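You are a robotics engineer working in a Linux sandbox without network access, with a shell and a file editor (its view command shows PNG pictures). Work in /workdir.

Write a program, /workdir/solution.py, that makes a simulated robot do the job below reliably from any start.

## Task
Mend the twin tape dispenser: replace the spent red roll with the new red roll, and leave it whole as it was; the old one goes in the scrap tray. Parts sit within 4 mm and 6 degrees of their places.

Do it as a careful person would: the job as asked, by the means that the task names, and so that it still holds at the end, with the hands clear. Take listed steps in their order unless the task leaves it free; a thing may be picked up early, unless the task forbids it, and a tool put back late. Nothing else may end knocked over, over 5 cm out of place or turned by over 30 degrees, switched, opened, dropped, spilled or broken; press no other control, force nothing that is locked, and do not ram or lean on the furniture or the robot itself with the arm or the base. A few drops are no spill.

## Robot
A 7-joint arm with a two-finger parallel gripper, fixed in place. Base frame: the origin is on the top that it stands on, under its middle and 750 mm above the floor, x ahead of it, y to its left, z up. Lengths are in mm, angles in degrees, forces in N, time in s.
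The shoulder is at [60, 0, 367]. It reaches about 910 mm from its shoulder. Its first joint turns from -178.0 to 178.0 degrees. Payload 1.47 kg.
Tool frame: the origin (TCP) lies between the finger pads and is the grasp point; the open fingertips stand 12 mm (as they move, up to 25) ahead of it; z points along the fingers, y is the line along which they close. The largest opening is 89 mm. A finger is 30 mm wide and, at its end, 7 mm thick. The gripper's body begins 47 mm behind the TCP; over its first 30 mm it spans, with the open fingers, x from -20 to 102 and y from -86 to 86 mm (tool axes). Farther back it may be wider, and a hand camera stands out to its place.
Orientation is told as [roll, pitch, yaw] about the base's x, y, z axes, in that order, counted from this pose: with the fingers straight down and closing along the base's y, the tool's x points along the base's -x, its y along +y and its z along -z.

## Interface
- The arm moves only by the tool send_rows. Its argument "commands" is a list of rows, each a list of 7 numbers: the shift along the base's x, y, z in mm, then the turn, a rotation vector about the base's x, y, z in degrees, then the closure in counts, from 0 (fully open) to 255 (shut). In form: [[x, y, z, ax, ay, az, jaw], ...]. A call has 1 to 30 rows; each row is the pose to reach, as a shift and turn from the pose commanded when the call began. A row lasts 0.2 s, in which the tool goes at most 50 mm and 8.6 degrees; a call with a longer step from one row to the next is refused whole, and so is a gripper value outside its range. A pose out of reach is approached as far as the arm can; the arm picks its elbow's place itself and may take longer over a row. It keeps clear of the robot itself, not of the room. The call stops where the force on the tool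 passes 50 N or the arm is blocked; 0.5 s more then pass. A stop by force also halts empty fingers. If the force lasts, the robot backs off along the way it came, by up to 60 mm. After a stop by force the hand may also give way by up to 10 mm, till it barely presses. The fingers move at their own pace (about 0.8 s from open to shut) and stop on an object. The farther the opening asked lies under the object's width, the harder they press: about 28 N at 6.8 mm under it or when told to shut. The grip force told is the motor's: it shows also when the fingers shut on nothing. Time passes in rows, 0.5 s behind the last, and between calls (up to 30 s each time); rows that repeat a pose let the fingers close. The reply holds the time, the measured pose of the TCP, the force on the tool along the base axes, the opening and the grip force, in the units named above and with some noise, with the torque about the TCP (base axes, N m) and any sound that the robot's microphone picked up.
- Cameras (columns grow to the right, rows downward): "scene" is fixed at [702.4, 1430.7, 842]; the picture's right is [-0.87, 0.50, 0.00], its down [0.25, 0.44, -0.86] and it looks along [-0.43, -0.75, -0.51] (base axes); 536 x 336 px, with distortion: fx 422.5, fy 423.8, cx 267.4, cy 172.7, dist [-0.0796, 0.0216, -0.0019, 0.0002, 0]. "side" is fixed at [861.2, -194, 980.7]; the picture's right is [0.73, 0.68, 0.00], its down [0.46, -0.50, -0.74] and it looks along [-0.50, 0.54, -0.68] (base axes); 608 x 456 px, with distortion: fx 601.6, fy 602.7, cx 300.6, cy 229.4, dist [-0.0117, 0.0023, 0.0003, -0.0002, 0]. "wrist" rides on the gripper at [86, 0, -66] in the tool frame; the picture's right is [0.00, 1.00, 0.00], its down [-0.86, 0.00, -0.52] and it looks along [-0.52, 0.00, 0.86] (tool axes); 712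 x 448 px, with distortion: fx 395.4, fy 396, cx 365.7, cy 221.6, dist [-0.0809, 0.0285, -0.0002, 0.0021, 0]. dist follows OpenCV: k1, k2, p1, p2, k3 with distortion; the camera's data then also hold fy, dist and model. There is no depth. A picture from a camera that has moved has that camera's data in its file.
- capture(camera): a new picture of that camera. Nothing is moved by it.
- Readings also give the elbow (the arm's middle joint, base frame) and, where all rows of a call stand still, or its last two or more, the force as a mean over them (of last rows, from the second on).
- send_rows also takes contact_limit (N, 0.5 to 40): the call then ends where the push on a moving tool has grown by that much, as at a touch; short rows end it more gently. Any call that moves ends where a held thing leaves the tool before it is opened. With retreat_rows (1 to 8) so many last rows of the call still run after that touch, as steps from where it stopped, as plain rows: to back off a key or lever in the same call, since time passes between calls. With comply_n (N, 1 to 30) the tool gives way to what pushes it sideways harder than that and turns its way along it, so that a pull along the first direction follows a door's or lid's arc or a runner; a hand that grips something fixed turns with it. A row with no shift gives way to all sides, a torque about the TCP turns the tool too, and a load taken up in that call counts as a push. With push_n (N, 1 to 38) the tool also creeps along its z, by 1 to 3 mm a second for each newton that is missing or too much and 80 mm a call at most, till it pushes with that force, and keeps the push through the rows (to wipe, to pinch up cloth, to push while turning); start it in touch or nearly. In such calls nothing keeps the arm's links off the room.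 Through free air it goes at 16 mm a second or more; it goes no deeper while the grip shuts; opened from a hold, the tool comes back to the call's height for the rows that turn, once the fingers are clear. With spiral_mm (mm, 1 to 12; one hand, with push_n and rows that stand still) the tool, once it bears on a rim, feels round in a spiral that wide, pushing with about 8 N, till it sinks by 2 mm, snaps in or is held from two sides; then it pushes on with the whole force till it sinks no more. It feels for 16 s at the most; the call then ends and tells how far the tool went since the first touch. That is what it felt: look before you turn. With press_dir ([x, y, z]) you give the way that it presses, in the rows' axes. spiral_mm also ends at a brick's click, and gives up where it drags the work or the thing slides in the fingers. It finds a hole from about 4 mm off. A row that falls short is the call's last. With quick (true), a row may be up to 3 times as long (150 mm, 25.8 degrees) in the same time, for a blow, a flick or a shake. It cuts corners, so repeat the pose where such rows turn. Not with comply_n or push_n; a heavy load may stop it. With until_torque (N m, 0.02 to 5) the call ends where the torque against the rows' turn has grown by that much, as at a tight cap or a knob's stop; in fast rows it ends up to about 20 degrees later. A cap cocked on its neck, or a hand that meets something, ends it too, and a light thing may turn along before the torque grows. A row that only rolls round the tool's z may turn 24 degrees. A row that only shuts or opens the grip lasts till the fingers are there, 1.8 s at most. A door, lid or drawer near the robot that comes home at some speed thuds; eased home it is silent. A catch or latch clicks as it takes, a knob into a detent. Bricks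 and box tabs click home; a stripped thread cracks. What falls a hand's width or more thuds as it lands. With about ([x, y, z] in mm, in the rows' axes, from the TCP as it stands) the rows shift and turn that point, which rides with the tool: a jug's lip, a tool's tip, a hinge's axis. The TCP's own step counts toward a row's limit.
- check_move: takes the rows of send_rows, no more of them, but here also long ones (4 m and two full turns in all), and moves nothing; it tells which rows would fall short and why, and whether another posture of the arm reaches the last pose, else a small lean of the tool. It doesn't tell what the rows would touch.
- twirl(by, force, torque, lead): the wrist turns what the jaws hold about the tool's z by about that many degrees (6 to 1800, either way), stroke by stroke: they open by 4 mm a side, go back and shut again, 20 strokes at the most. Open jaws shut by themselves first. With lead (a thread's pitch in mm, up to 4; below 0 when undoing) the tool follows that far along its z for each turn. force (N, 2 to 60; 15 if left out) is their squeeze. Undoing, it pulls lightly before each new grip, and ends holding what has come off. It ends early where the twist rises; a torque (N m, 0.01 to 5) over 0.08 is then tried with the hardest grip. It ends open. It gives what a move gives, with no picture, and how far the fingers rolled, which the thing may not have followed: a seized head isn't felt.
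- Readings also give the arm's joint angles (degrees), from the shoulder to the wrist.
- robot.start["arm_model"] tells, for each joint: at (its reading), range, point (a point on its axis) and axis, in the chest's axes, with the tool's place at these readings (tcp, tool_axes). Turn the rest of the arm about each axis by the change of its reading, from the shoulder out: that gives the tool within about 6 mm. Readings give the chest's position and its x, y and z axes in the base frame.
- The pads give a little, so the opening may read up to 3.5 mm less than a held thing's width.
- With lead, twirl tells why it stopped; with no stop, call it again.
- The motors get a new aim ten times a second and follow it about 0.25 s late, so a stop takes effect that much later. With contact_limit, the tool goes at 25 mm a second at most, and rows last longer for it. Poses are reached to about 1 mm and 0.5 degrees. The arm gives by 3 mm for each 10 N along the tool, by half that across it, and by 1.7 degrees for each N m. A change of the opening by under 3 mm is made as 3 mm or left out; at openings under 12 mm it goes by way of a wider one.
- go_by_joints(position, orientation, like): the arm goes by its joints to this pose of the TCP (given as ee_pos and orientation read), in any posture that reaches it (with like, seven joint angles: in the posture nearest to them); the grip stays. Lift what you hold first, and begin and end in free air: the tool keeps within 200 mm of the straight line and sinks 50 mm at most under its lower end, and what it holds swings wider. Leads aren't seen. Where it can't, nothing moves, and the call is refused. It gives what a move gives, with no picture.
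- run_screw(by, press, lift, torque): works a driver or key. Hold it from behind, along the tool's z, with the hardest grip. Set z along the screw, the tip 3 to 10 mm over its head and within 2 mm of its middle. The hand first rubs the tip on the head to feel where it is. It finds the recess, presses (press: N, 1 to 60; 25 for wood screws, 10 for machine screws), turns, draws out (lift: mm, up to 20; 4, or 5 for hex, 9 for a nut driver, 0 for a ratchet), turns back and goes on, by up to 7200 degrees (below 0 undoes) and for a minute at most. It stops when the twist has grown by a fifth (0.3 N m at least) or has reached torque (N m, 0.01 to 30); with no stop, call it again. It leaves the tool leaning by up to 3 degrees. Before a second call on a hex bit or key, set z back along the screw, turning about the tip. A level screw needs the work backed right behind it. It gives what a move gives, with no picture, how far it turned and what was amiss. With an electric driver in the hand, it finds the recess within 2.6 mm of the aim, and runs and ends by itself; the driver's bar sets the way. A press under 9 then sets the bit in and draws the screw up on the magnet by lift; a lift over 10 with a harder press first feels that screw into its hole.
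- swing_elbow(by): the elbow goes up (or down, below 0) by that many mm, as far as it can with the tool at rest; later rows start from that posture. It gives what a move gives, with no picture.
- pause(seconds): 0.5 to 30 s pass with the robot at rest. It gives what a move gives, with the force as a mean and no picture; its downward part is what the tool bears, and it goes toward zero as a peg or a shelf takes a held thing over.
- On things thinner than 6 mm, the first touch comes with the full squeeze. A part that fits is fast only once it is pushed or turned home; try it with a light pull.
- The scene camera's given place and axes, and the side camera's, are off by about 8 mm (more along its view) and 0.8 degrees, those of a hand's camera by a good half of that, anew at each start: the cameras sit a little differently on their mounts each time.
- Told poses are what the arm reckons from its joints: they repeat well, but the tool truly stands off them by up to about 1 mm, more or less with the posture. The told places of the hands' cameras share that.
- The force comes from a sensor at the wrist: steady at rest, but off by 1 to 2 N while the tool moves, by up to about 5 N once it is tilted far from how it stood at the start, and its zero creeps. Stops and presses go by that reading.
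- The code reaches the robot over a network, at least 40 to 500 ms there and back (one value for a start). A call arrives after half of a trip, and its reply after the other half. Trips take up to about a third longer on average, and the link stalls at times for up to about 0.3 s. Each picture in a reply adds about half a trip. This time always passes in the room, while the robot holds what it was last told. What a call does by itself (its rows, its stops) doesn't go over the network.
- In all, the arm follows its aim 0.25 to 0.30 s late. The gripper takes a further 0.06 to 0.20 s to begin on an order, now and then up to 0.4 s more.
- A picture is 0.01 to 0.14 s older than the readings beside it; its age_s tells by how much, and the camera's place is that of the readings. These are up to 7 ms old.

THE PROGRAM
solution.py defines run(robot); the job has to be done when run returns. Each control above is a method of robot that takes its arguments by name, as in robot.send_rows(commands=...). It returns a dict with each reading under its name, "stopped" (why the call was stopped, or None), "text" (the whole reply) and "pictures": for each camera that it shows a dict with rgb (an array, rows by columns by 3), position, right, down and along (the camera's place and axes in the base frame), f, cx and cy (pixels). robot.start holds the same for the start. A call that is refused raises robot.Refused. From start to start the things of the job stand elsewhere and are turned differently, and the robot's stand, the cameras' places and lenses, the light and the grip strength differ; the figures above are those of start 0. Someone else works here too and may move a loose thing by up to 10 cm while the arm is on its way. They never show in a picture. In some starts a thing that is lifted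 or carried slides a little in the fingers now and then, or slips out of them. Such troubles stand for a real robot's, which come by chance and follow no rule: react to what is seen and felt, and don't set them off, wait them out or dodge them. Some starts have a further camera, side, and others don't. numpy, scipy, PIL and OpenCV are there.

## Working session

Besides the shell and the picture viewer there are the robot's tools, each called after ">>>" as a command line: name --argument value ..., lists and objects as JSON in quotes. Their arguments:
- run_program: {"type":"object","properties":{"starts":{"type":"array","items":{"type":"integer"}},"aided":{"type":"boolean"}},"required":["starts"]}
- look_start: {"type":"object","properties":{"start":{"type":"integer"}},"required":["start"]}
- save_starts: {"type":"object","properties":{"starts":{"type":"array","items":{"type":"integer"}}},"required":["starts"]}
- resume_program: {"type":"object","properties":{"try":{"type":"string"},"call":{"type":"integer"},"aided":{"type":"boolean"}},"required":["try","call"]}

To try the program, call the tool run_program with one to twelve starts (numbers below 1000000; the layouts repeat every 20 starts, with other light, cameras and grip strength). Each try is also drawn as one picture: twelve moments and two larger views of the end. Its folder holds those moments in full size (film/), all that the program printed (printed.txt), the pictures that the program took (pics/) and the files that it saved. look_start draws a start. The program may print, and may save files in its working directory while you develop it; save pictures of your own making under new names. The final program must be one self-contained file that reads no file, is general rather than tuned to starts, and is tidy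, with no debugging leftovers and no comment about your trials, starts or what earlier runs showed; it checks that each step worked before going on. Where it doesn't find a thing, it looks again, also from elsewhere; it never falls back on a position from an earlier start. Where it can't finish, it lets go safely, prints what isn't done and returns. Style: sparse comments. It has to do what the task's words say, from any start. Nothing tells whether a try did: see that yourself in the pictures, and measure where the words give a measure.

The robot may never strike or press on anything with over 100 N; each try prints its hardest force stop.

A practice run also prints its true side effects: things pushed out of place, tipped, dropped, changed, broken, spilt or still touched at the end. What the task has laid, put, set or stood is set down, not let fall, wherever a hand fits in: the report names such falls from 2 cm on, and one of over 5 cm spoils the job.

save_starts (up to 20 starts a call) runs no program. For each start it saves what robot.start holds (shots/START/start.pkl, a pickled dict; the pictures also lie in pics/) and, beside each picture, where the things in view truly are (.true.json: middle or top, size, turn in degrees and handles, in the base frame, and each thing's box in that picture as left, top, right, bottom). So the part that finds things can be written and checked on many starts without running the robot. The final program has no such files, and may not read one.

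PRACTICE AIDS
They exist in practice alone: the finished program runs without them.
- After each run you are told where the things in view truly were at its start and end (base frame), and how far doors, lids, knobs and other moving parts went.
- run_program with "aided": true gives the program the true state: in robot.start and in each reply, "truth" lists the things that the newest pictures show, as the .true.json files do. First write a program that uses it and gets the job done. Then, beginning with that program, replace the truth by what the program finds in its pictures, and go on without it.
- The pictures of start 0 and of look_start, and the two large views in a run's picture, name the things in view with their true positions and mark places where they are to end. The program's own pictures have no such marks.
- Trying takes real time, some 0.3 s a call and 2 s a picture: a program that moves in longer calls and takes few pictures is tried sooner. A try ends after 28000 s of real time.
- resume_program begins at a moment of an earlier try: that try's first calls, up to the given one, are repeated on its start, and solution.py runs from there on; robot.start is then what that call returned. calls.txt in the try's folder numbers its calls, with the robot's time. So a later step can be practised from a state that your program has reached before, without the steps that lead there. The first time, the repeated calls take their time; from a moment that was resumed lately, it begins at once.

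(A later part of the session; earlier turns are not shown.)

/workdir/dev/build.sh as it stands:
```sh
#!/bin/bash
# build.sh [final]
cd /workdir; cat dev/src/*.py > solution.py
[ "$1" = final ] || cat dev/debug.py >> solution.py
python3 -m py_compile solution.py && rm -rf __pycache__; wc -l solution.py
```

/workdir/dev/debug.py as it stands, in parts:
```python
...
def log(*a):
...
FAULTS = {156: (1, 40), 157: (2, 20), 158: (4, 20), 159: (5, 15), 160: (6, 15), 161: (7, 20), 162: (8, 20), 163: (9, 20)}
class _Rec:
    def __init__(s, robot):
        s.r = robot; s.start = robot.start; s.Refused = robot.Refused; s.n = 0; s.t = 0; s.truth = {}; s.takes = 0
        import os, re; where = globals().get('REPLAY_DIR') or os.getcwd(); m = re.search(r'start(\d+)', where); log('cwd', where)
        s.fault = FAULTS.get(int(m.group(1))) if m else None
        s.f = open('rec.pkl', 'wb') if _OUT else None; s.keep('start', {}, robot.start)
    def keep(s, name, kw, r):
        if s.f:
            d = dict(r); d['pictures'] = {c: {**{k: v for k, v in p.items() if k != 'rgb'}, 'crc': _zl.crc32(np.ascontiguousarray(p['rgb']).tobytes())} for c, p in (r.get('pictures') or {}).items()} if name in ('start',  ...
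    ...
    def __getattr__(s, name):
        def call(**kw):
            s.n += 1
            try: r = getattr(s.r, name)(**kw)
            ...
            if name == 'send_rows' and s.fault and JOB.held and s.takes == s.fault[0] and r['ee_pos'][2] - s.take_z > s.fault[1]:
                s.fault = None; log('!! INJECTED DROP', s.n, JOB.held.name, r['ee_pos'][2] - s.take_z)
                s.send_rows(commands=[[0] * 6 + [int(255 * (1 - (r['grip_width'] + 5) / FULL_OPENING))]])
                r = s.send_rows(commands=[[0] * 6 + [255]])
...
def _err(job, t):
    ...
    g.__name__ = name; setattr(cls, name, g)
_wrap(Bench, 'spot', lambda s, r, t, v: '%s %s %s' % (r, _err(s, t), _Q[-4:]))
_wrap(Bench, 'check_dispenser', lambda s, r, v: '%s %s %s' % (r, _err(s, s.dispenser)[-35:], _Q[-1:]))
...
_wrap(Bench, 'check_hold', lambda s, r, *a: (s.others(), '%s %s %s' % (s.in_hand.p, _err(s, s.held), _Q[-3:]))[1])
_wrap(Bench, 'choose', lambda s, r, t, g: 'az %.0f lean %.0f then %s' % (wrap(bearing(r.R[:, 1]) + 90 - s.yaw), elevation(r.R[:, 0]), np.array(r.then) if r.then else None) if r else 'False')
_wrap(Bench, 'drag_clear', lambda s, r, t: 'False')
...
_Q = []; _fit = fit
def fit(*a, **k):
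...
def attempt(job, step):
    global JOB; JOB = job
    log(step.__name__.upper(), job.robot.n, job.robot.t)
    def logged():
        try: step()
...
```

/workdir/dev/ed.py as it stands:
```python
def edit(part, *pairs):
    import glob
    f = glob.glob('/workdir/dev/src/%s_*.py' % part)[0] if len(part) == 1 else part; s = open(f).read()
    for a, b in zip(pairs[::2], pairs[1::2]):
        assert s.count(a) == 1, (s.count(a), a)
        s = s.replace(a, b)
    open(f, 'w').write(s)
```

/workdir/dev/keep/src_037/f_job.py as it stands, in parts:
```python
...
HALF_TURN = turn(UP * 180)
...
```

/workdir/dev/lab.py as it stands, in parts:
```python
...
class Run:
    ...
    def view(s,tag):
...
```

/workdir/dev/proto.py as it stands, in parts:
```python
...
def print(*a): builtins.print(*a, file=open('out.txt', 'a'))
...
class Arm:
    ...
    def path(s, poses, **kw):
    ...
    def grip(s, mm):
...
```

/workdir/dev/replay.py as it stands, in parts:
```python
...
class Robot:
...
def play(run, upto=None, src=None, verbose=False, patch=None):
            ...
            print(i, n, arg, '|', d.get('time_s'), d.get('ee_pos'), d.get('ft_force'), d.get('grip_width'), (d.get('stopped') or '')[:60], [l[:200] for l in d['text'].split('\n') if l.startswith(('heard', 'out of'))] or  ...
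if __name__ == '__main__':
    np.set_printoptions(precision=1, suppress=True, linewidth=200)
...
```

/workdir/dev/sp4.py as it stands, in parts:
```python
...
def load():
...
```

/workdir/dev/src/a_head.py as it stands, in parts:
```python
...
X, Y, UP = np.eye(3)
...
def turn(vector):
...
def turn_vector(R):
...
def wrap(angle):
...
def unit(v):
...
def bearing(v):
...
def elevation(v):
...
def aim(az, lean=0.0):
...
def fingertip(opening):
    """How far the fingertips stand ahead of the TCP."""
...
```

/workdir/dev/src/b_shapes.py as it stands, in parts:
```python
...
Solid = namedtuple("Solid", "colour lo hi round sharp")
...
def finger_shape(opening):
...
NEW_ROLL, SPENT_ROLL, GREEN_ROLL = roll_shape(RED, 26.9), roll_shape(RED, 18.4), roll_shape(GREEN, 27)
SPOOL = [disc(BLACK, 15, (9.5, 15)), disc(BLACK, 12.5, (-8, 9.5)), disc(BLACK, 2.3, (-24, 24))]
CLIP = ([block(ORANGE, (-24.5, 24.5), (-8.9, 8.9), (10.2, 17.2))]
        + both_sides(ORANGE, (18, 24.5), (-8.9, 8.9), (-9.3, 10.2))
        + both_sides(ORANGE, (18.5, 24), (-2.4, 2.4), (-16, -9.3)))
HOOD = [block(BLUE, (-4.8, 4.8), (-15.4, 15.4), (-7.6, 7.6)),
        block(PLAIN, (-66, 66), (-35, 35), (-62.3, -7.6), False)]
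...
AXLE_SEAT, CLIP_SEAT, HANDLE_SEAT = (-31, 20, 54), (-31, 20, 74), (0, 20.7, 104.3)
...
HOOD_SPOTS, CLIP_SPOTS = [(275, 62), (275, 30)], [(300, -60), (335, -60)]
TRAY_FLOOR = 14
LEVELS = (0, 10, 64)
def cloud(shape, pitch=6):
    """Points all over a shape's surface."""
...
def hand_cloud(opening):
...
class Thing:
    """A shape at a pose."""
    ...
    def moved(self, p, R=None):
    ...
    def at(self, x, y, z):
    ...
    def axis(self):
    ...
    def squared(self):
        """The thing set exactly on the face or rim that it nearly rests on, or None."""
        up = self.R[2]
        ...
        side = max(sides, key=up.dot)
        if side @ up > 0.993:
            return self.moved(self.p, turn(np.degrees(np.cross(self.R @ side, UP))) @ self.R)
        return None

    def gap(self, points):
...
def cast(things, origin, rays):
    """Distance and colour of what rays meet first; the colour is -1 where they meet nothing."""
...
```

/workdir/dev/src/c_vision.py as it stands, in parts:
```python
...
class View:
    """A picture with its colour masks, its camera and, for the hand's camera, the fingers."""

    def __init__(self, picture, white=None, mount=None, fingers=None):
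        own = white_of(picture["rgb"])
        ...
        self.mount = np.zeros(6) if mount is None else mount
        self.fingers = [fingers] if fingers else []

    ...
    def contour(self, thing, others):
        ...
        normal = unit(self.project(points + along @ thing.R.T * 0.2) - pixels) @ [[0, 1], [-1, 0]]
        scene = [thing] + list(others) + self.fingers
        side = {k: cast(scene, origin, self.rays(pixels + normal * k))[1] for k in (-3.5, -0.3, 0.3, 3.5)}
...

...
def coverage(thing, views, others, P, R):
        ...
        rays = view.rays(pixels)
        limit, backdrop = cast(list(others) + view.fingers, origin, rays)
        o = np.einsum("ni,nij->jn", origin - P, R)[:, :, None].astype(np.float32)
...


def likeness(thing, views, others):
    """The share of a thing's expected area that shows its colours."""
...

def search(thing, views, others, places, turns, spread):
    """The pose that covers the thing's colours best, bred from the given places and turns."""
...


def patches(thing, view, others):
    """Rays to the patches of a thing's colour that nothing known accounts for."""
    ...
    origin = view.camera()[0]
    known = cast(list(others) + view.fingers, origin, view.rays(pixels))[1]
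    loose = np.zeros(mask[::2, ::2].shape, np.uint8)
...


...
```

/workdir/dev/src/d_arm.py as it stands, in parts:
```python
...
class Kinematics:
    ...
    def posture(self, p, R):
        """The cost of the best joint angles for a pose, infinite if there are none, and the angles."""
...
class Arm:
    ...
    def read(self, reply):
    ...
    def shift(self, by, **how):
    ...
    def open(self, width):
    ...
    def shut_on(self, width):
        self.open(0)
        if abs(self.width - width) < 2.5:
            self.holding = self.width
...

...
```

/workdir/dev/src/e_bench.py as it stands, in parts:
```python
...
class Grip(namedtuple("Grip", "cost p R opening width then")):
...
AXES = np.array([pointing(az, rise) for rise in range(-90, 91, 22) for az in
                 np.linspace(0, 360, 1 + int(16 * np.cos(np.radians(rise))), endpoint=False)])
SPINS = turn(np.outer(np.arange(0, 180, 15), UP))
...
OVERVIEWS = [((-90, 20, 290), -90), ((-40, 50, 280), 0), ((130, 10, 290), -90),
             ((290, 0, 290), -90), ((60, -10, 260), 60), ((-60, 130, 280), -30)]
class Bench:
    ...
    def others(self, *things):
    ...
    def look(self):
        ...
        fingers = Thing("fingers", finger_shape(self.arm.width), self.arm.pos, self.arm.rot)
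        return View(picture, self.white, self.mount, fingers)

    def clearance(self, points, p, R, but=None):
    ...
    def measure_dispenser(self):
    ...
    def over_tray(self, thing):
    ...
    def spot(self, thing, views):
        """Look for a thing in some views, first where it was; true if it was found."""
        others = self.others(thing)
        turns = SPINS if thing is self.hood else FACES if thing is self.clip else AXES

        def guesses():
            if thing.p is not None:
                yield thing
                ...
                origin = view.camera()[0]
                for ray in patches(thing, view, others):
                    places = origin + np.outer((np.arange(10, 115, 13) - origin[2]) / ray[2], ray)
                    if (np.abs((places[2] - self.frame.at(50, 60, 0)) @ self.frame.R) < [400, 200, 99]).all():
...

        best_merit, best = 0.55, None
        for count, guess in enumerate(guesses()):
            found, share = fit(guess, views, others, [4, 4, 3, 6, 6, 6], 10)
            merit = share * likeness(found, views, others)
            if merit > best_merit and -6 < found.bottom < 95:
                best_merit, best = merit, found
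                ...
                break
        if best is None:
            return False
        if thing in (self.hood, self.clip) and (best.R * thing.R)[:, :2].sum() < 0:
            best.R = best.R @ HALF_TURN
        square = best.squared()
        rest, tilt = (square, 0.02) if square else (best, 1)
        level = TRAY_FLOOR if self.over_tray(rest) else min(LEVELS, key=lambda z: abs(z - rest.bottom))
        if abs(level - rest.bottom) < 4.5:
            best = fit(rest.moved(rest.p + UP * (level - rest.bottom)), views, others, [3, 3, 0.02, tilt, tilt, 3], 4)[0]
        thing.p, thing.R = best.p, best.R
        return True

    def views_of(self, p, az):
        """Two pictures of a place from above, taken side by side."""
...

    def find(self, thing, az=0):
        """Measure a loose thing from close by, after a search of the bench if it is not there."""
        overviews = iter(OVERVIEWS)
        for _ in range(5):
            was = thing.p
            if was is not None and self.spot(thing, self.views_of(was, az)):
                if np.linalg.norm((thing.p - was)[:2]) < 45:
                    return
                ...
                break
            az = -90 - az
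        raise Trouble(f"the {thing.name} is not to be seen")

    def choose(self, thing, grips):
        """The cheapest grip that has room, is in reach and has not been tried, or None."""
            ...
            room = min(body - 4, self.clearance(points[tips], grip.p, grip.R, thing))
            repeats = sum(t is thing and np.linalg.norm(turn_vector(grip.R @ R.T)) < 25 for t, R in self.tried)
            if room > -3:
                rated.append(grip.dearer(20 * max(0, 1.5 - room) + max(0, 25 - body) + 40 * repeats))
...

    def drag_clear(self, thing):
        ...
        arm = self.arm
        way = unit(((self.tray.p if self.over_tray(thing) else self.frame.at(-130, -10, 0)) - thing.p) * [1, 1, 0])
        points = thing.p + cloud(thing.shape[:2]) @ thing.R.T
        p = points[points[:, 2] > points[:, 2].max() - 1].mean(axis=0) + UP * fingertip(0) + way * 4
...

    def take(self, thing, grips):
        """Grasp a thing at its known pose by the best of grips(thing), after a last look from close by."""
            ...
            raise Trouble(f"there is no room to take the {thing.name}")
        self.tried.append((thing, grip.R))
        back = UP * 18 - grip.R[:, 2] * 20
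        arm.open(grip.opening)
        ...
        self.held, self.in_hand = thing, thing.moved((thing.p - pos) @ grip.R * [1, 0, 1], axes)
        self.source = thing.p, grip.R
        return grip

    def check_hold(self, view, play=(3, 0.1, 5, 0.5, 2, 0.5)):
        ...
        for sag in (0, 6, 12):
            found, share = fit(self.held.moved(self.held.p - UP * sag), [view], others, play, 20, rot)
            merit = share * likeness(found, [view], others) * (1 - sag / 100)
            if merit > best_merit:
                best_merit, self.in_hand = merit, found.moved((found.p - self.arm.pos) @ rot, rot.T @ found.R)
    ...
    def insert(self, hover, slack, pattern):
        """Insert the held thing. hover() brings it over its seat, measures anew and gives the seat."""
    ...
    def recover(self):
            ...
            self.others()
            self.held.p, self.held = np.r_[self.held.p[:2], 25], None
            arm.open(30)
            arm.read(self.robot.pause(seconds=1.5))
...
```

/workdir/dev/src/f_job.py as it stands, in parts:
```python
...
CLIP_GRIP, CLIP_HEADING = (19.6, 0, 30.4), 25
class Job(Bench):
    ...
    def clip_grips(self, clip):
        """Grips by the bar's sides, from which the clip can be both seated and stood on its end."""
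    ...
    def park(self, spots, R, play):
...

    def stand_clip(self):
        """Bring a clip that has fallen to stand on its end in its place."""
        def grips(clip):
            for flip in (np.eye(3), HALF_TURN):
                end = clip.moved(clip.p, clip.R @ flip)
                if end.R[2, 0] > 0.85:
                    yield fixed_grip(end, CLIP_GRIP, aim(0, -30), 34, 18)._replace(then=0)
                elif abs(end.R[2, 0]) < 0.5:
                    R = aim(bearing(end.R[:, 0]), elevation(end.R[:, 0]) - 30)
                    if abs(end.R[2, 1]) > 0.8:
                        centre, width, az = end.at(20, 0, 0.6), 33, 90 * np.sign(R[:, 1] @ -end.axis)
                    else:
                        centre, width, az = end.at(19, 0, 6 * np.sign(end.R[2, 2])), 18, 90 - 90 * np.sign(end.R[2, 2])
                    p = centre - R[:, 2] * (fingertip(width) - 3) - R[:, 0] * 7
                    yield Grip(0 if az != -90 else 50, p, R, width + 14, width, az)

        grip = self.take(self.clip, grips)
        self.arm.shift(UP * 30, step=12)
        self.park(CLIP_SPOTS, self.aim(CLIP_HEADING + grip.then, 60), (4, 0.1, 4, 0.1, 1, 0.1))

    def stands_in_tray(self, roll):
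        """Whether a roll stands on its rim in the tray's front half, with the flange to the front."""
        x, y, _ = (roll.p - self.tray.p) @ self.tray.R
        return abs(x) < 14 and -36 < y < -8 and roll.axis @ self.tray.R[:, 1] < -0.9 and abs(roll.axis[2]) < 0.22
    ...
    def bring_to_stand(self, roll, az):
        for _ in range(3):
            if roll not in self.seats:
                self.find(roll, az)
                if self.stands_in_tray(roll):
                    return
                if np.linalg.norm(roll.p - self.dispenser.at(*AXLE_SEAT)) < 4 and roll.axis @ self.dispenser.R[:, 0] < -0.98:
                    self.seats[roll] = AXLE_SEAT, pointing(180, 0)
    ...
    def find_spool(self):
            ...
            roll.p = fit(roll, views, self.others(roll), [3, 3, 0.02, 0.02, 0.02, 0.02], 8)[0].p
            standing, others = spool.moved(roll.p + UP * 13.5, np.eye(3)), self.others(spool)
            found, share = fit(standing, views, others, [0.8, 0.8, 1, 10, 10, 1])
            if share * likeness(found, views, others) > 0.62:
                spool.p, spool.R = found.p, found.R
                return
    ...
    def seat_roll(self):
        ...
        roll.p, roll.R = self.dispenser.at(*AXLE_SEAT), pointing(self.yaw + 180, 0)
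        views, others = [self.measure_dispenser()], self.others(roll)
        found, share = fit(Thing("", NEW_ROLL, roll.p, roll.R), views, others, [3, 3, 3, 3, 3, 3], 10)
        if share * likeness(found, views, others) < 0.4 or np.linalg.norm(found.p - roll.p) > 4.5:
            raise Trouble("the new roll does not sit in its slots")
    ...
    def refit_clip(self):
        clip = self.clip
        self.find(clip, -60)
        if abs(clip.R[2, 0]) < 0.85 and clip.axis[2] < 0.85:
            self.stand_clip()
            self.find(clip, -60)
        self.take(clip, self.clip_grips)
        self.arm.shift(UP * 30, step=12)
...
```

View /tmp/m.png

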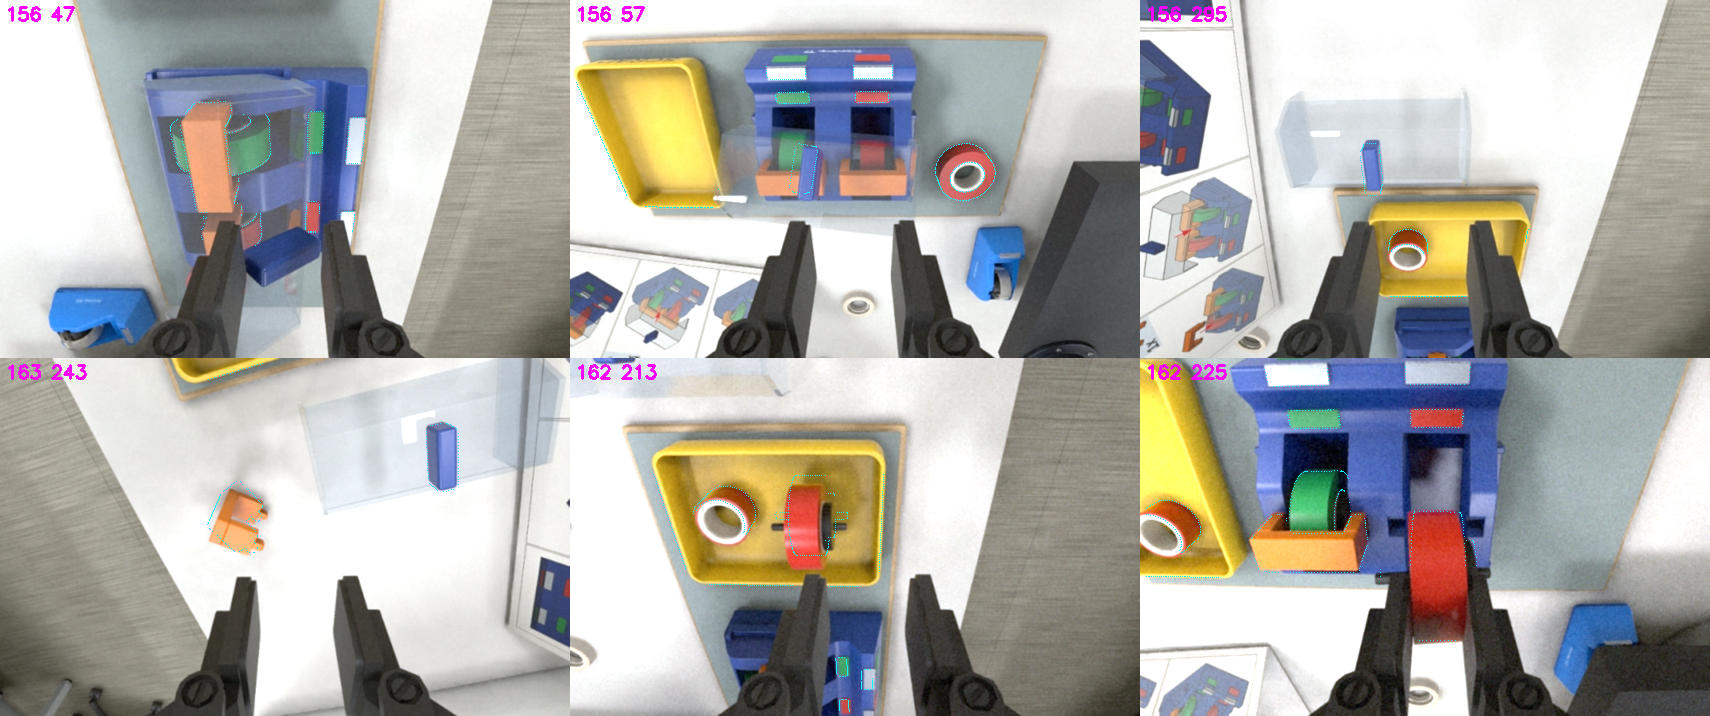

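```bash
cd /workdir && cat > /tmp/e3.py <<'EOF'
import sys; sys.path.insert(0,'/workdir/dev')
from ed import edit
edit('b','''        """The thing set exactly on the face or rim that it nearly rests on, or None."""''',
'''        """The thing set exactly on the face or rim that is lowest."""''',
'''        if side @ up > 0.993:
            return self.moved(self.p, turn(np.degrees(np.cross(self.R @ side, UP))) @ self.R)
        return None
''','''        pivot = unit(np.cross(self.R @ side, UP))
        return self.moved(self.p, turn(pivot * (90 - elevation(self.R @ side))) @ self.R)
''')
edit('c','''    """A picture with its colour masks, its camera and, for the hand's camera, the fingers."""

    def __init__(self, picture, white=None, mount=None, fingers=None):''','''    """A picture with its colour masks, its camera and the parts of the robot that block the view."""

    def __init__(self, picture, white=None, mount=None, blinds=()):''',
'''        self.fingers = [fingers] if fingers else []''','''        self.blinds = list(blinds)''',
'''[thing] + list(others) + self.fingers''','''[thing] + list(others) + self.blinds''',
'''        limit, backdrop = cast(list(others) + view.fingers''','''        limit, backdrop = cast(list(others) + view.blinds''',
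'''    known = cast(list(others) + view.fingers''','''    known = cast(list(others) + view.blinds''',
'''def search(thing,''','''def match(thing, views, others, play, shift=0, axes=None):
    """Fit a thing; gives it and a merit from 0 to 1 that takes in both its edges and its area."""
    found, share = fit(thing, views, others, play, shift, axes)
    return found, share * likeness(found, views, others)


def search(thing,''')
edit('d','''        if abs(self.width - width) < 2.5:''','''        if -2.5 < self.width - width < 4.5:''')
edit('e','''View(picture, self.white, self.mount, fingers)''','''View(picture, self.white, self.mount, [fingers, self.room[0]])''',
'''FACES = ''','''TIPPED = (SPINS[:, None] @ turn(np.outer((0, -35, 35), X))).reshape(-1, 3, 3)
FACES = ''',
'''        turns = SPINS if thing is self.hood else FACES if thing is self.clip else AXES
''','''        opaque = [t for t in others if t is not self.hood]
        turns = TIPPED if thing is self.hood else FACES if thing is self.clip else AXES
''',
'''patches(thing, view, others):''','''patches(thing, view, opaque):''',
'''np.arange(10, 115, 13)''','''np.arange(10, 130, 13)''',
'''            found, share = fit(guess, views, others, [4, 4, 3, 6, 6, 6], 10)
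            merit = share * likeness(found, views, others)
''','''            found, merit = match(guess, views, others, [4, 4, 3, 6, 6, 6], 10)
''',
'''        square = best.squared()
        rest, tilt = (square, 0.02) if square else (best, 1)
        level = TRAY_FLOOR if self.over_tray(rest) else min(LEVELS, key=lambda z: abs(z - rest.bottom))
        if abs(level - rest.bottom) < 4.5:
            best = fit(rest.moved(rest.p + UP * (level - rest.bottom)), views, others, [3, 3, 0.02, tilt, tilt, 3], 4)[0]
''','''        for rest, tilt in ((best.squared(), 0.02), (best, 1)):
            level = TRAY_FLOOR if self.over_tray(rest) else min(LEVELS, key=lambda z: abs(z - rest.bottom))
            if abs(level - rest.bottom) < 7:
                rest = rest.moved(rest.p + UP * (level - rest.bottom))
                found, merit = match(rest, views, others, [3, 3, 0.02, tilt, tilt, 3], 6)
                if merit > 0.82 * best_merit:
                    best = found
                    break
''',
'''            repeats = sum(t is thing and np.linalg.norm(turn_vector(grip.R @ R.T)) < 25 for t, R in self.tried)
''','''            repeats = sum(np.linalg.norm(grip.p - p) < 15 and np.linalg.norm(turn_vector(grip.R @ R.T)) < 25
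                          for p, R in self.tried)
''',
'''        self.tried.append((thing, grip.R))
''','''        self.tried.append((grip.p, grip.R))
''',
'''            others = self.others(thing)
            found, share = fit(thing, [view], others, [3, 3, 0.3, 0.3, 0.3, 3], 14)
            if share * likeness(found, [view], others) < 0.4 or np.linalg.norm(found.p - was) > 5:
                self.tried.pop()
''','''            found, merit = match(thing, [view], self.others(thing), [3, 3, 0.3, 0.3, 0.3, 3], 14)
            if merit < 0.4 or np.linalg.norm(found.p - was) > 5:
''',
'''        self.source = thing.p, grip.R
''','''        self.source = thing.p, grip.R
        self.tried.pop()
''',
'''            found, share = fit(self.held.moved(self.held.p - UP * sag), [view], others, play, 20, rot)
            merit = share * likeness(found, [view], others) * (1 - sag / 100)
''','''            found, merit = match(self.held.moved(self.held.p - UP * sag), [view], others, play, 20, rot)
            merit *= 1 - sag / 100
''',
'''        way = unit(((self.tray.p if self.over_tray(thing) else self.frame.at(-130, -10, 0)) - thing.p) * [1, 1, 0])
''','''        ways = turn(np.outer(range(0, 360, 15), UP)) @ X
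        low = np.r_[thing.p[:2], thing.bottom + 12]
        way = unit(np.minimum(cast(self.others(thing) + self.room, low, ways)[0], 100) @ ways)
''',
'''            self.held.p, self.held = np.r_[self.held.p[:2], 25], None
''','''            p, home = self.held.p, self.source[0]
            self.held.p = home if np.linalg.norm((p - home)[:2]) < 25 else np.r_[p[:2], 25]
            self.held = None
''')
s=open('/workdir/dev/src/f_job.py').read()
a=s.index('    def stand_clip(self):'); b=s.index('    def stands_in_tray')
s=s[:a]+'''    def stand_clip(self):
        """Bring a clip that has fallen to stand on its end in its place."""
        parked = self.aim(CLIP_HEADING, 60) @ aim(0, -30).T
        place = self.frame.at(*CLIP_SPOTS[0], 24.5)

        def grips(clip):
            sides = [(Y, 18, (17, 0, 4)), (-Y, 18, (17, 0, 4)), (UP, 33, (19, 0, 0.6)), (-UP, 33, (19, 0, 0.6))]
            for flip, (side, width, centre), lean in product((np.eye(3), HALF_TURN), sides, range(-35, 61, 15)):
                end = clip.moved(clip.p, clip.R @ flip)
                R, change = aim(bearing(end.R @ side) + 90, lean), parked @ end.R.T
                p = end.at(*centre) - R[:, 2] * (fingertip(width) - 6)
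                p = p + UP * max(0, clip.bottom + 1.5 - (p + cloud(finger_shape(width)) @ R.T)[:, 2].min())
                p_end, R_end = place + change @ (p - clip.p), change @ R
                if abs(end.R[2] @ side) < 0.35 and R_end[2, 2] < -0.4 and R_end[2, 0] > -0.6:
                    if self.clearance(hand_cloud(width + 16), p_end, R_end, clip) > 4:
                        cost = 0.3 * abs(lean) + 0.3 * abs(elevation(R_end[:, 0])) + 0.4 * self.arm.kinematics.posture(p_end, R_end)[0]
                        yield Grip(cost, p, R, width + 14, width, R_end)

        R = self.take(self.clip, grips).then
        self.arm.shift(UP * 30, step=12)
        self.park(CLIP_SPOTS, R, (4, 0.1, 4, 0.1, 1, 0.1))

'''+s[b:]
open('/workdir/dev/src/f_job.py','w').write(s)
edit('f','''        self.find(clip, -60)
        if abs(clip.R[2, 0]) < 0.85 and clip.axis[2] < 0.85:
            self.stand_clip()
            self.find(clip, -60)
''','''        for _ in range(3):
            self.find(clip, -60)
            if self.choose(clip, self.clip_grips(clip)):
                break
            self.stand_clip()
''',
'''            standing, others = spool.moved(roll.p + UP * 13.5, np.eye(3)), self.others(spool)
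            found, share = fit(standing, views, others, [0.8, 0.8, 1, 10, 10, 1])
            if share * likeness(found, views, others) > 0.62:
''','''            standing = spool.moved(roll.p + UP * 13.5, np.eye(3))
            found, merit = match(standing, views, self.others(spool), [0.8, 0.8, 1, 10, 10, 1])
            if merit > 0.62:
''',
'''        views, others = [self.measure_dispenser()], self.others(roll)
        found, share = fit(Thing("", NEW_ROLL, roll.p, roll.R), views, others, [3, 3, 3, 3, 3, 3], 10)
        if share * likeness(found, views, others) < 0.4 or''','''        view = self.measure_dispenser()
        found, merit = match(Thing("", NEW_ROLL, roll.p, roll.R), [view], self.others(roll), [3] * 6, 10)
        if merit < 0.4 or''')
edit('/workdir/dev/debug.py', "np.array(r.then) if r.then else None", "None if r.then is None else np.array(r.then) if np.ndim(r.then) < 2 else (round(wrap(bearing(r.then[:, 1]) + 90 - s.yaw)), round(elevation(r.then[:, 0])), r.width)")
EOF
python3 /tmp/e3.py && dev/build.sh
cat > dev/spots.py <<'EOF'
"""spots.py RUN... : record the inputs of every spot() of runs; without arguments re-evaluate them with the present source"""
import sys, pickle, glob, os, time; sys.path.insert(0,'/workdir/dev')
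from replay import *
D='/workdir/dev/data/spots/'; os.makedirs(D,exist_ok=True)
pack=lambda t:(t.name,[tuple(x) for x in t.shape],None if t.p is None else t.p.copy(),t.R.copy())
def record(run):
    cases=[]
    def patch(G):
        spot=G['Bench'].spot
        def f(s,thing,views):
            cases.append(dict(run=run,n=s.robot.n,thing=thing.name,frame=pack(s.frame),things=[pack(t) for t in s.things],truth=s.robot.truth,
                views=[dict({k:(x.astype(np.float16) if k=='rgb' else np.packbits(x) if k=='masks' else x) for k,x in v.__dict__.items() if k not in('fingers','blinds')}, blinds=[pack(t) for t in getattr(v,'fingers',None) or v.blinds]) for v in views]))
            return spot(s,thing,views)
        G['Bench'].spot=f
    play(run,patch=patch); pickle.dump(cases,open(D+run+'.pkl','wb'))
if __name__=='__main__':
    for run in sys.argv[1:]: record(run)
EOF
(python3 dev/spots.py 039_start156 039_start159 039_start162 037_start145 > /dev/null &  python3 dev/spots.py 039_start163 037_start142 037_start150 039_start158 >/dev/null; wait); ls -la dev/data/spots
```

```text
1523 solution.py
total 482832
drwxr-xr-x  2 agent agent     4096 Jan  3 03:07 .
drwxr-xr-x 22 agent agent     4096 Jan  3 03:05 ..
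-rw-r--r--  1 agent agent 78291834 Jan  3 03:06 037_start142.pkl
-rw-r--r--  1 agent agent 55923222 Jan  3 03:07 037_start145.pkl
-rw-r--r--  1 agent agent 69346038 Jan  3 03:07 037_start150.pkl
-rw-r--r--  1 agent agent 80537631 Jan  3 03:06 039_start156.pkl
-rw-r--r--  1 agent agent 60395688 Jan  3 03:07 039_start158.pkl
-rw-r--r--  1 agent agent 38029837 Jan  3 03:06 039_start159.pkl
-rw-r--r--  1 agent agent 51450211 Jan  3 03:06 039_start162.pkl
-rw-r--r--  1 agent agent 60395624 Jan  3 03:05 039_start163.pkl
```

```bash
cd /workdir && cat > dev/spots_eval.py <<'EOF'
import sys, pickle, glob, time; sys.path.insert(0,'/workdir/dev')
exec(''.join(open(f).read() for f in sorted(glob.glob('/workdir/dev/src/*.py'))))
from replay import Robot
np.set_printoptions(precision=1, suppress=True, linewidth=200)
NAMES = {'hood': ('dust hood', -27.3), 'clip': ('spool clip', 0), 'spent roll': ('spent red roll', 0), 'new roll': ('red roll', 0), 'spool': ('ribbed spool', 0)}
KNOWN=[SPOOL,SPENT_ROLL,NEW_ROLL,SPENT_ROLL+SPOOL,NEW_ROLL+SPOOL,CLIP,HOOD]
def shape(s):
    for k in KNOWN:
        if len(k)==len(s) and all(np.allclose(a.hi,b[2]) and a.colour==b[0] for a,b in zip(k,s)): return k
    return [Solid(*x) for x in s]
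un=lambda t:Thing(t[0],shape(t[1]),t[2],t[3])
def cases(pattern):
  for f in sorted(glob.glob('/workdir/dev/data/spots/%s*.pkl'%pattern)):
    C=pickle.load(open(f,'rb')); job=Job(Robot(C[0]['run']))
    for c in C:
        for t,s in zip(job.things,c['things']): u=un(s); t.shape,t.p,t.R=u.shape,u.p,u.R
        job.frame=un(c['frame']); views=[]
        for d in c['views']:
            v=View.__new__(View); v.__dict__.update(d); v.rgb=d['rgb'].astype(np.float32); v.masks=np.unpackbits(d['masks']).reshape(8,448,712)
            v.blinds=[un(t) for t in d['blinds']][:1]+[job.room[0]]; views.append(v)
        yield c,job,[t for t in job.things if t.name==c['thing']][0],views
if __name__=='__main__':
  for c,job,t,views in cases(sys.argv[1]):
    t0=time.time(); ok=job.spot(t,views); n,dz=NAMES[t.name]; T=c['truth'].get(n)
    if ok and T:
        ctr=t.at(0,0,dz); k=min(T,key=lambda k:np.linalg.norm(ctr-k['centre'])); e=ctr-k['centre']; tilt=90-abs(elevation(t.axis)); tt=min(k['tilt'],180-k['tilt'])
        if np.abs(e).max()<(2.6 if len(views)==2 else 6) and abs(tilt-tt)<3: continue
        print(c['run'],c['n'],t.name,len(views),'err',e,'tilt %.0f true %d'%(tilt,tt),'%.1fs'%(time.time()-t0))
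    else: print(c['run'],c['n'],t.name,len(views),ok,'in view' if T else 'not in view')
EOF
(python3 dev/spots_eval.py 037 & python3 dev/spots_eval.py 039; wait) 2>&1 | sort
```

```text
037_start142 167 spool 2 err [1.8 0.2 0. ] tilt 0 true 9 0.3s
037_start142 208 spool 2 err [2.1 4.  2.1] tilt 5 true 25 0.5s
037_start142 244 new roll 2 err [0.2 1.3 1. ] tilt 25 true 32 0.5s
037_start142 268 spool 2 err [2.1 1.5 1.5] tilt 18 true 25 0.8s
037_start145 203 new roll 2 err [ 0.6 -2.9 -4.2] tilt 90 true 90 0.6s
037_start145 23 new roll 1 False in view
037_start145 254 spent roll 2 err [-0.4 -1.1 -2.7] tilt 3 true 0 0.7s
037_start150 115 spent roll 2 err [ 1.  -0.2  0.5] tilt 87 true 90 0.6s
037_start150 188 spool 2 err [-1.  -0.  -2.5] tilt 14 true 24 0.8s
037_start150 89 spent roll 2 err [-1.1 -0.2 -1.8] tilt 77 true 80 0.6s
039_start156 47 hood 2 err [-106.5  -45.6  -21.7] tilt 30 true 41 2.3s
039_start156 51 hood 2 err [-4.4 -5.8  3.2] tilt 59 true 36 0.9s
039_start156 53 hood 1 err [ -3.7   3.5 -12.1] tilt 35 true 36 1.5s
039_start156 57 hood 2 False in view
039_start156 59 hood 1 False in view
039_start156 61 hood 1 err [ -7.4 -10.5 -19.2] tilt 38 true 36 1.0s
039_start156 65 hood 2 err [-2.8 -2.7 -0.1] tilt 42 true 36 2.0s
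039_start158 22 new roll 1 False in view
039_start162 196 new roll 2 err [ 0.8 -2.  -3.2] tilt 90 true 90 0.6s
039_start162 213 new roll 2 err [-0.2 -2.4 -4.8] tilt 90 true 90 0.9s
039_start162 239 clip 2 err [-2.   2.8 -0.5] tilt 90 true 90 0.3s
039_start162 276 hood 2 err [ 0.7 -1.8 -3.7] tilt 0 true 0 0.4s
```

```bash
cd /workdir && cat > /tmp/se2.py <<'EOF'
import sys; sys.path.insert(0,'/workdir/dev')
import spots_eval as E
from spots_eval import *
L=[]; m0=E.match
def m(thing,views,others,play,*a):
    r=m0(thing,views,others,play,*a); L.append((play,thing,r)); return r
E.match=m
for c,job,t,views in cases(sys.argv[1]):
    if len(views)<2 or t.name=='spool': continue
    L.clear(); ok=job.spot(t,views); n,dz=NAMES[t.name]; T=c['truth'].get(n)
    if not(ok and T): continue
    k=min(T,key=lambda k:np.linalg.norm(t.at(0,0,dz)-k['centre']))
    free=max([l for l in L if l[0][2]==3],key=lambda l:l[2][1])[2]; sq=[l for l in L if l[0][3]==0.02]
    if sq and (sq[0][2][1]<0.93*free[1] or k['tilt']%90>2):
        ang=np.linalg.norm(turn_vector(free[0].squared().R@free[0].R.T))
        print(c['run'][-3:],c['n'],t.name,'true tilt',k['tilt'],'free %.2f square %.2f ratio %.2f'%(free[1],sq[0][2][1],sq[0][2][1]/free[1]),'angle %.0f dz %.1f'%(ang,sq[0][1].p[2]-free[0].p[2]))
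EOF
(python3 /tmp/se2.py 037 & python3 /tmp/se2.py 039; wait) 2>&1 | sort; grep -h calibrate runs/037_start145/out.txt runs/039_start162/out.txt runs/039_start16[013]/out.txt
```

```text
142 121 spent roll true tilt 90 free 0.93 square 0.77 ratio 0.83 angle 3 dz -1.2
142 143 new roll true tilt 15 free 0.92 square 0.35 ratio 0.38 angle 15 dz 3.2
142 244 new roll true tilt 32 free 0.93 square 0.35 ratio 0.38 angle 25 dz 1.5
142 26 new roll true tilt 15 free 0.91 square 0.43 ratio 0.47 angle 15 dz 2.9
142 347 clip true tilt 90 free 0.95 square 0.83 ratio 0.87 angle 1 dz -2.6
142 376 spent roll true tilt 180 free 0.74 square 0.68 ratio 0.92 angle 1 dz -0.6
145 203 new roll true tilt 90 free 0.82 square 0.57 ratio 0.69 angle 0 dz 4.1
145 254 spent roll true tilt 180 free 0.73 square 0.49 ratio 0.67 angle 3 dz 2.2
150 163 new roll true tilt 19 free 0.90 square 0.37 ratio 0.41 angle 19 dz 2.4
150 27 new roll true tilt 19 free 0.95 square 0.29 ratio 0.31 angle 19 dz 3.1
156 65 hood true tilt 36 free 0.67 square 0.17 ratio 0.25 angle 42 dz 5.0
158 299 hood true tilt 0 free 0.70 square 0.64 ratio 0.93 angle 47 dz 32.1
159 118 new roll true tilt 21 free 0.90 square 0.38 ratio 0.42 angle 21 dz 0.9
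159 131 new roll true tilt 21 free 0.90 square 0.37 ratio 0.41 angle 21 dz 0.1
159 144 new roll true tilt 21 free 0.91 square 0.39 ratio 0.43 angle 21 dz 0.5
159 156 new roll true tilt 21 free 0.92 square 0.39 ratio 0.42 angle 22 dz 0.3
159 168 new roll true tilt 21 free 0.92 square 0.37 ratio 0.41 angle 21 dz 0.6
159 180 new roll true tilt 21 free 0.90 square 0.39 ratio 0.43 angle 22 dz -0.4
159 27 new roll true tilt 21 free 0.98 square 0.38 ratio 0.39 angle 21 dz 1.0
162 115 new roll true tilt 15 free 0.91 square 0.39 ratio 0.43 angle 15 dz 2.1
162 196 new roll true tilt 90 free 0.77 square 0.62 ratio 0.81 angle 0 dz 3.1
162 213 new roll true tilt 90 free 0.71 square 0.49 ratio 0.69 angle 0 dz 4.7
162 239 clip true tilt 90 free 0.88 square 0.75 ratio 0.85 angle 0 dz 3.0
162 26 new roll true tilt 15 free 0.96 square 0.41 ratio 0.43 angle 15 dz 3.3
162 270 spent roll true tilt 180 free 0.72 square 0.67 ratio 0.92 angle 3 dz 1.9
162 276 hood true tilt 0 free 0.80 square 0.49 ratio 0.62 angle 0 dz 3.7
   19 22.5 calibrate [ 1.9 -2.9 -1.4  0.1 -0.2 -0.3] dispenser at [0. 0. 0.] rise 90 err [0.4 1.  0. ] tilt 0 [0.91]
   18 20.3 calibrate [-2.1  0.8  0.8  0.  -0.1 -0.2] dispenser at [0. 0. 0.] rise 90 err [0.2 0.6 0. ] tilt 0 [0.91]
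   18 24.9 calibrate [-1.2 -0.4  0.  -0.1 -0.3  0.4] dispenser at [0. 0. 0.] rise 90 err [0.1 0.3 0. ] tilt 0 [0.92]
   18 20.8 calibrate [ 0.2  2.5  4.   0.4 -0.   0.2] dispenser at [0. 0. 0.] rise 90 err [ 0.2  0.5 -0. ] tilt 0 [0.92]
   18 21.6 calibrate [-3.1 -0.2 -3.8  0.2  0.7  0.3] dispenser at [0. 0. 0.] rise 90 err [-0.1  0.4  0. ] tilt 0 [0.92]
```

```bash
cd /workdir && cat > /tmp/e4.py <<'EOF'
import sys; sys.path.insert(0,'/workdir/dev')
from ed import edit
edit('e','merit > 0.82 * best_merit','merit > 0.55 * best_merit',
'''first where it was; true if it was found."""''','''first where it was; gives the merit of the find, or 0."""''',
'''        if best is None:
            return False
''','''        if best is None:
            return 0
''','''        thing.p, thing.R = best.p, best.R
        return True
''','''        thing.p, thing.R = best.p, best.R
        return best_merit
''',
'''    def find(self, thing, az=0):
        """Measure a loose thing from close by, after a search of the bench if it is not there."""
        overviews = iter(OVERVIEWS)
        for _ in range(5):
            was = thing.p
            if was is not None and self.spot(thing, self.views_of(was, az)):
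''','''    def inspect(self, thing, az):
        """Look closely at the place where a thing was, from a second side too if in doubt."""
        p, R, views = thing.p, thing.R, []
        for side in (az, 0 if az else -90):
            thing.p, thing.R = p, R
            views += self.views_of(p, side)
            merit = self.spot(thing, views)
            if merit > 0.75:
                break
        return merit

    def find(self, thing, az=0):
        """Measure a loose thing from close by, after a search of the bench if it is not there."""
        overviews = iter(OVERVIEWS)
        for _ in range(5):
            was = thing.p
            if was is not None and self.inspect(thing, az):
''','''                break
            az = -90 - az
''','''                break
''')
edit('/workdir/dev/debug.py', "'%s %s %s' % (r, _err(s, t), _Q[-4:]))", "'%s %.2f/%d %s' % (bool(r), r, len(v), _err(s, t)))")
EOF
python3 /tmp/e4.py; cat > /tmp/se3.py <<'EOF'
import sys; sys.path.insert(0,'/workdir/dev')
from spots_eval import *
V={}
for c,job,t,views in cases('039_start156'):
    V[c['n']]=views
    if c['n']==65:
        k=c['truth']['dust hood'][0]
        for ns in ((51,),(57,),(65,),(51,57),(57,65),(51,65)):
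            t.p=job.dispenser.at(*HANDLE_SEAT); t.R=job.dispenser.R; t0=time.time()
            m=job.spot(t,sum((V[n] for n in ns),[]))
            print(ns,'%.2f'%m,t.at(0,0,-27.3)-k['centre'],'tilt %.0f'%(90-elevation(t.axis)),k['tilt'],(t.p-job.dispenser.p)@job.dispenser.R,'%.1f'%(time.time()-t0))
        break
EOF
python3 /tmp/se3.py
```

```text
(51,) 0.63 [-4.4 -5.8  3.2] tilt 59 36 [  5.8 -11.8 118.4] 1.0
(57,) 0.00 [-14.1  -6.4 -24. ] tilt 0 36 [ -0.   20.7 104.3] 2.1
(65,) 0.67 [-2.8 -2.7 -0.1] tilt 42 36 [  7.2  -8.4 121.3] 1.9
(51, 57) 0.00 [-14.1  -6.4 -24. ] tilt 0 36 [ -0.   20.7 104.3] 4.9
(57, 65) 0.57 [-0.8 -1.7 -0.5] tilt 36 36 [  7.7  -8.5 122.5] 7.3
(51, 65) 0.55 [-2.5 -1.9  0.6] tilt 41 36 [  7.8  -8.6 122.2] 4.8
```

```bash
cd /workdir && cat > /tmp/e5.py <<'EOF'
import sys; sys.path.insert(0,'/workdir/dev')
from ed import edit
edit('e','best_merit, best = 0.55, None','best_merit, best = 0.62 - 0.05 * len(views), None')
edit('/workdir/dev/debug.py', """                s.fault = None; log('!! INJECTED DROP', s.n, JOB.held.name, r['ee_pos'][2] - s.take_z)
""", """                spin = s.fault[2] if len(s.fault) > 2 else None
                s.fault = None; log('!! INJECTED DROP', s.n, JOB.held.name, r['ee_pos'][2] - s.take_z)
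                if spin: s.send_rows(commands=[[0, 0, 0, *map(float, JOB.dispenser.R @ spin * k / 6), 255] for k in range(1, 7)])
""", """    log(step.__name__.upper(), job.robot.n, job.robot.t)
""", """    if step.__name__ in job.robot.skip: return None
    log(step.__name__.upper(), job.robot.n, job.robot.t)
""", """        s.fault = FAULTS.get(int(m.group(1))) if m else None
""", """        s.fault = FAULTS.get(int(m.group(1))) if m else None
        s.skip = s.fault[3].split() if s.fault and len(s.fault) > 3 else []
""", "class _Rec:", """_C = 'free_spool fit_spool seat_roll scrap_spent_roll refit_hood'
_H = 'park_clip free_spool fit_spool seat_roll refit_clip scrap_spent_roll'
FAULTS = {164: (3, 20, (0, 0, 30), _C), 165: (3, 20, (-10, 25, 0), _C), 166: (3, 20, (10, -25, 0), _C), 167: (3, 20, (25, 10, 0), _C), 168: (2, 40, (12, 0, 0), _C),
          169: (1, 40, None, _H), 170: (2, 20, None, _H)}
class _Rec:""")
EOF
python3 /tmp/e5.py; sed -i '/^FAULTS = {156/d' dev/debug.py; dev/build.sh
```

```text
1540 solution.py
```

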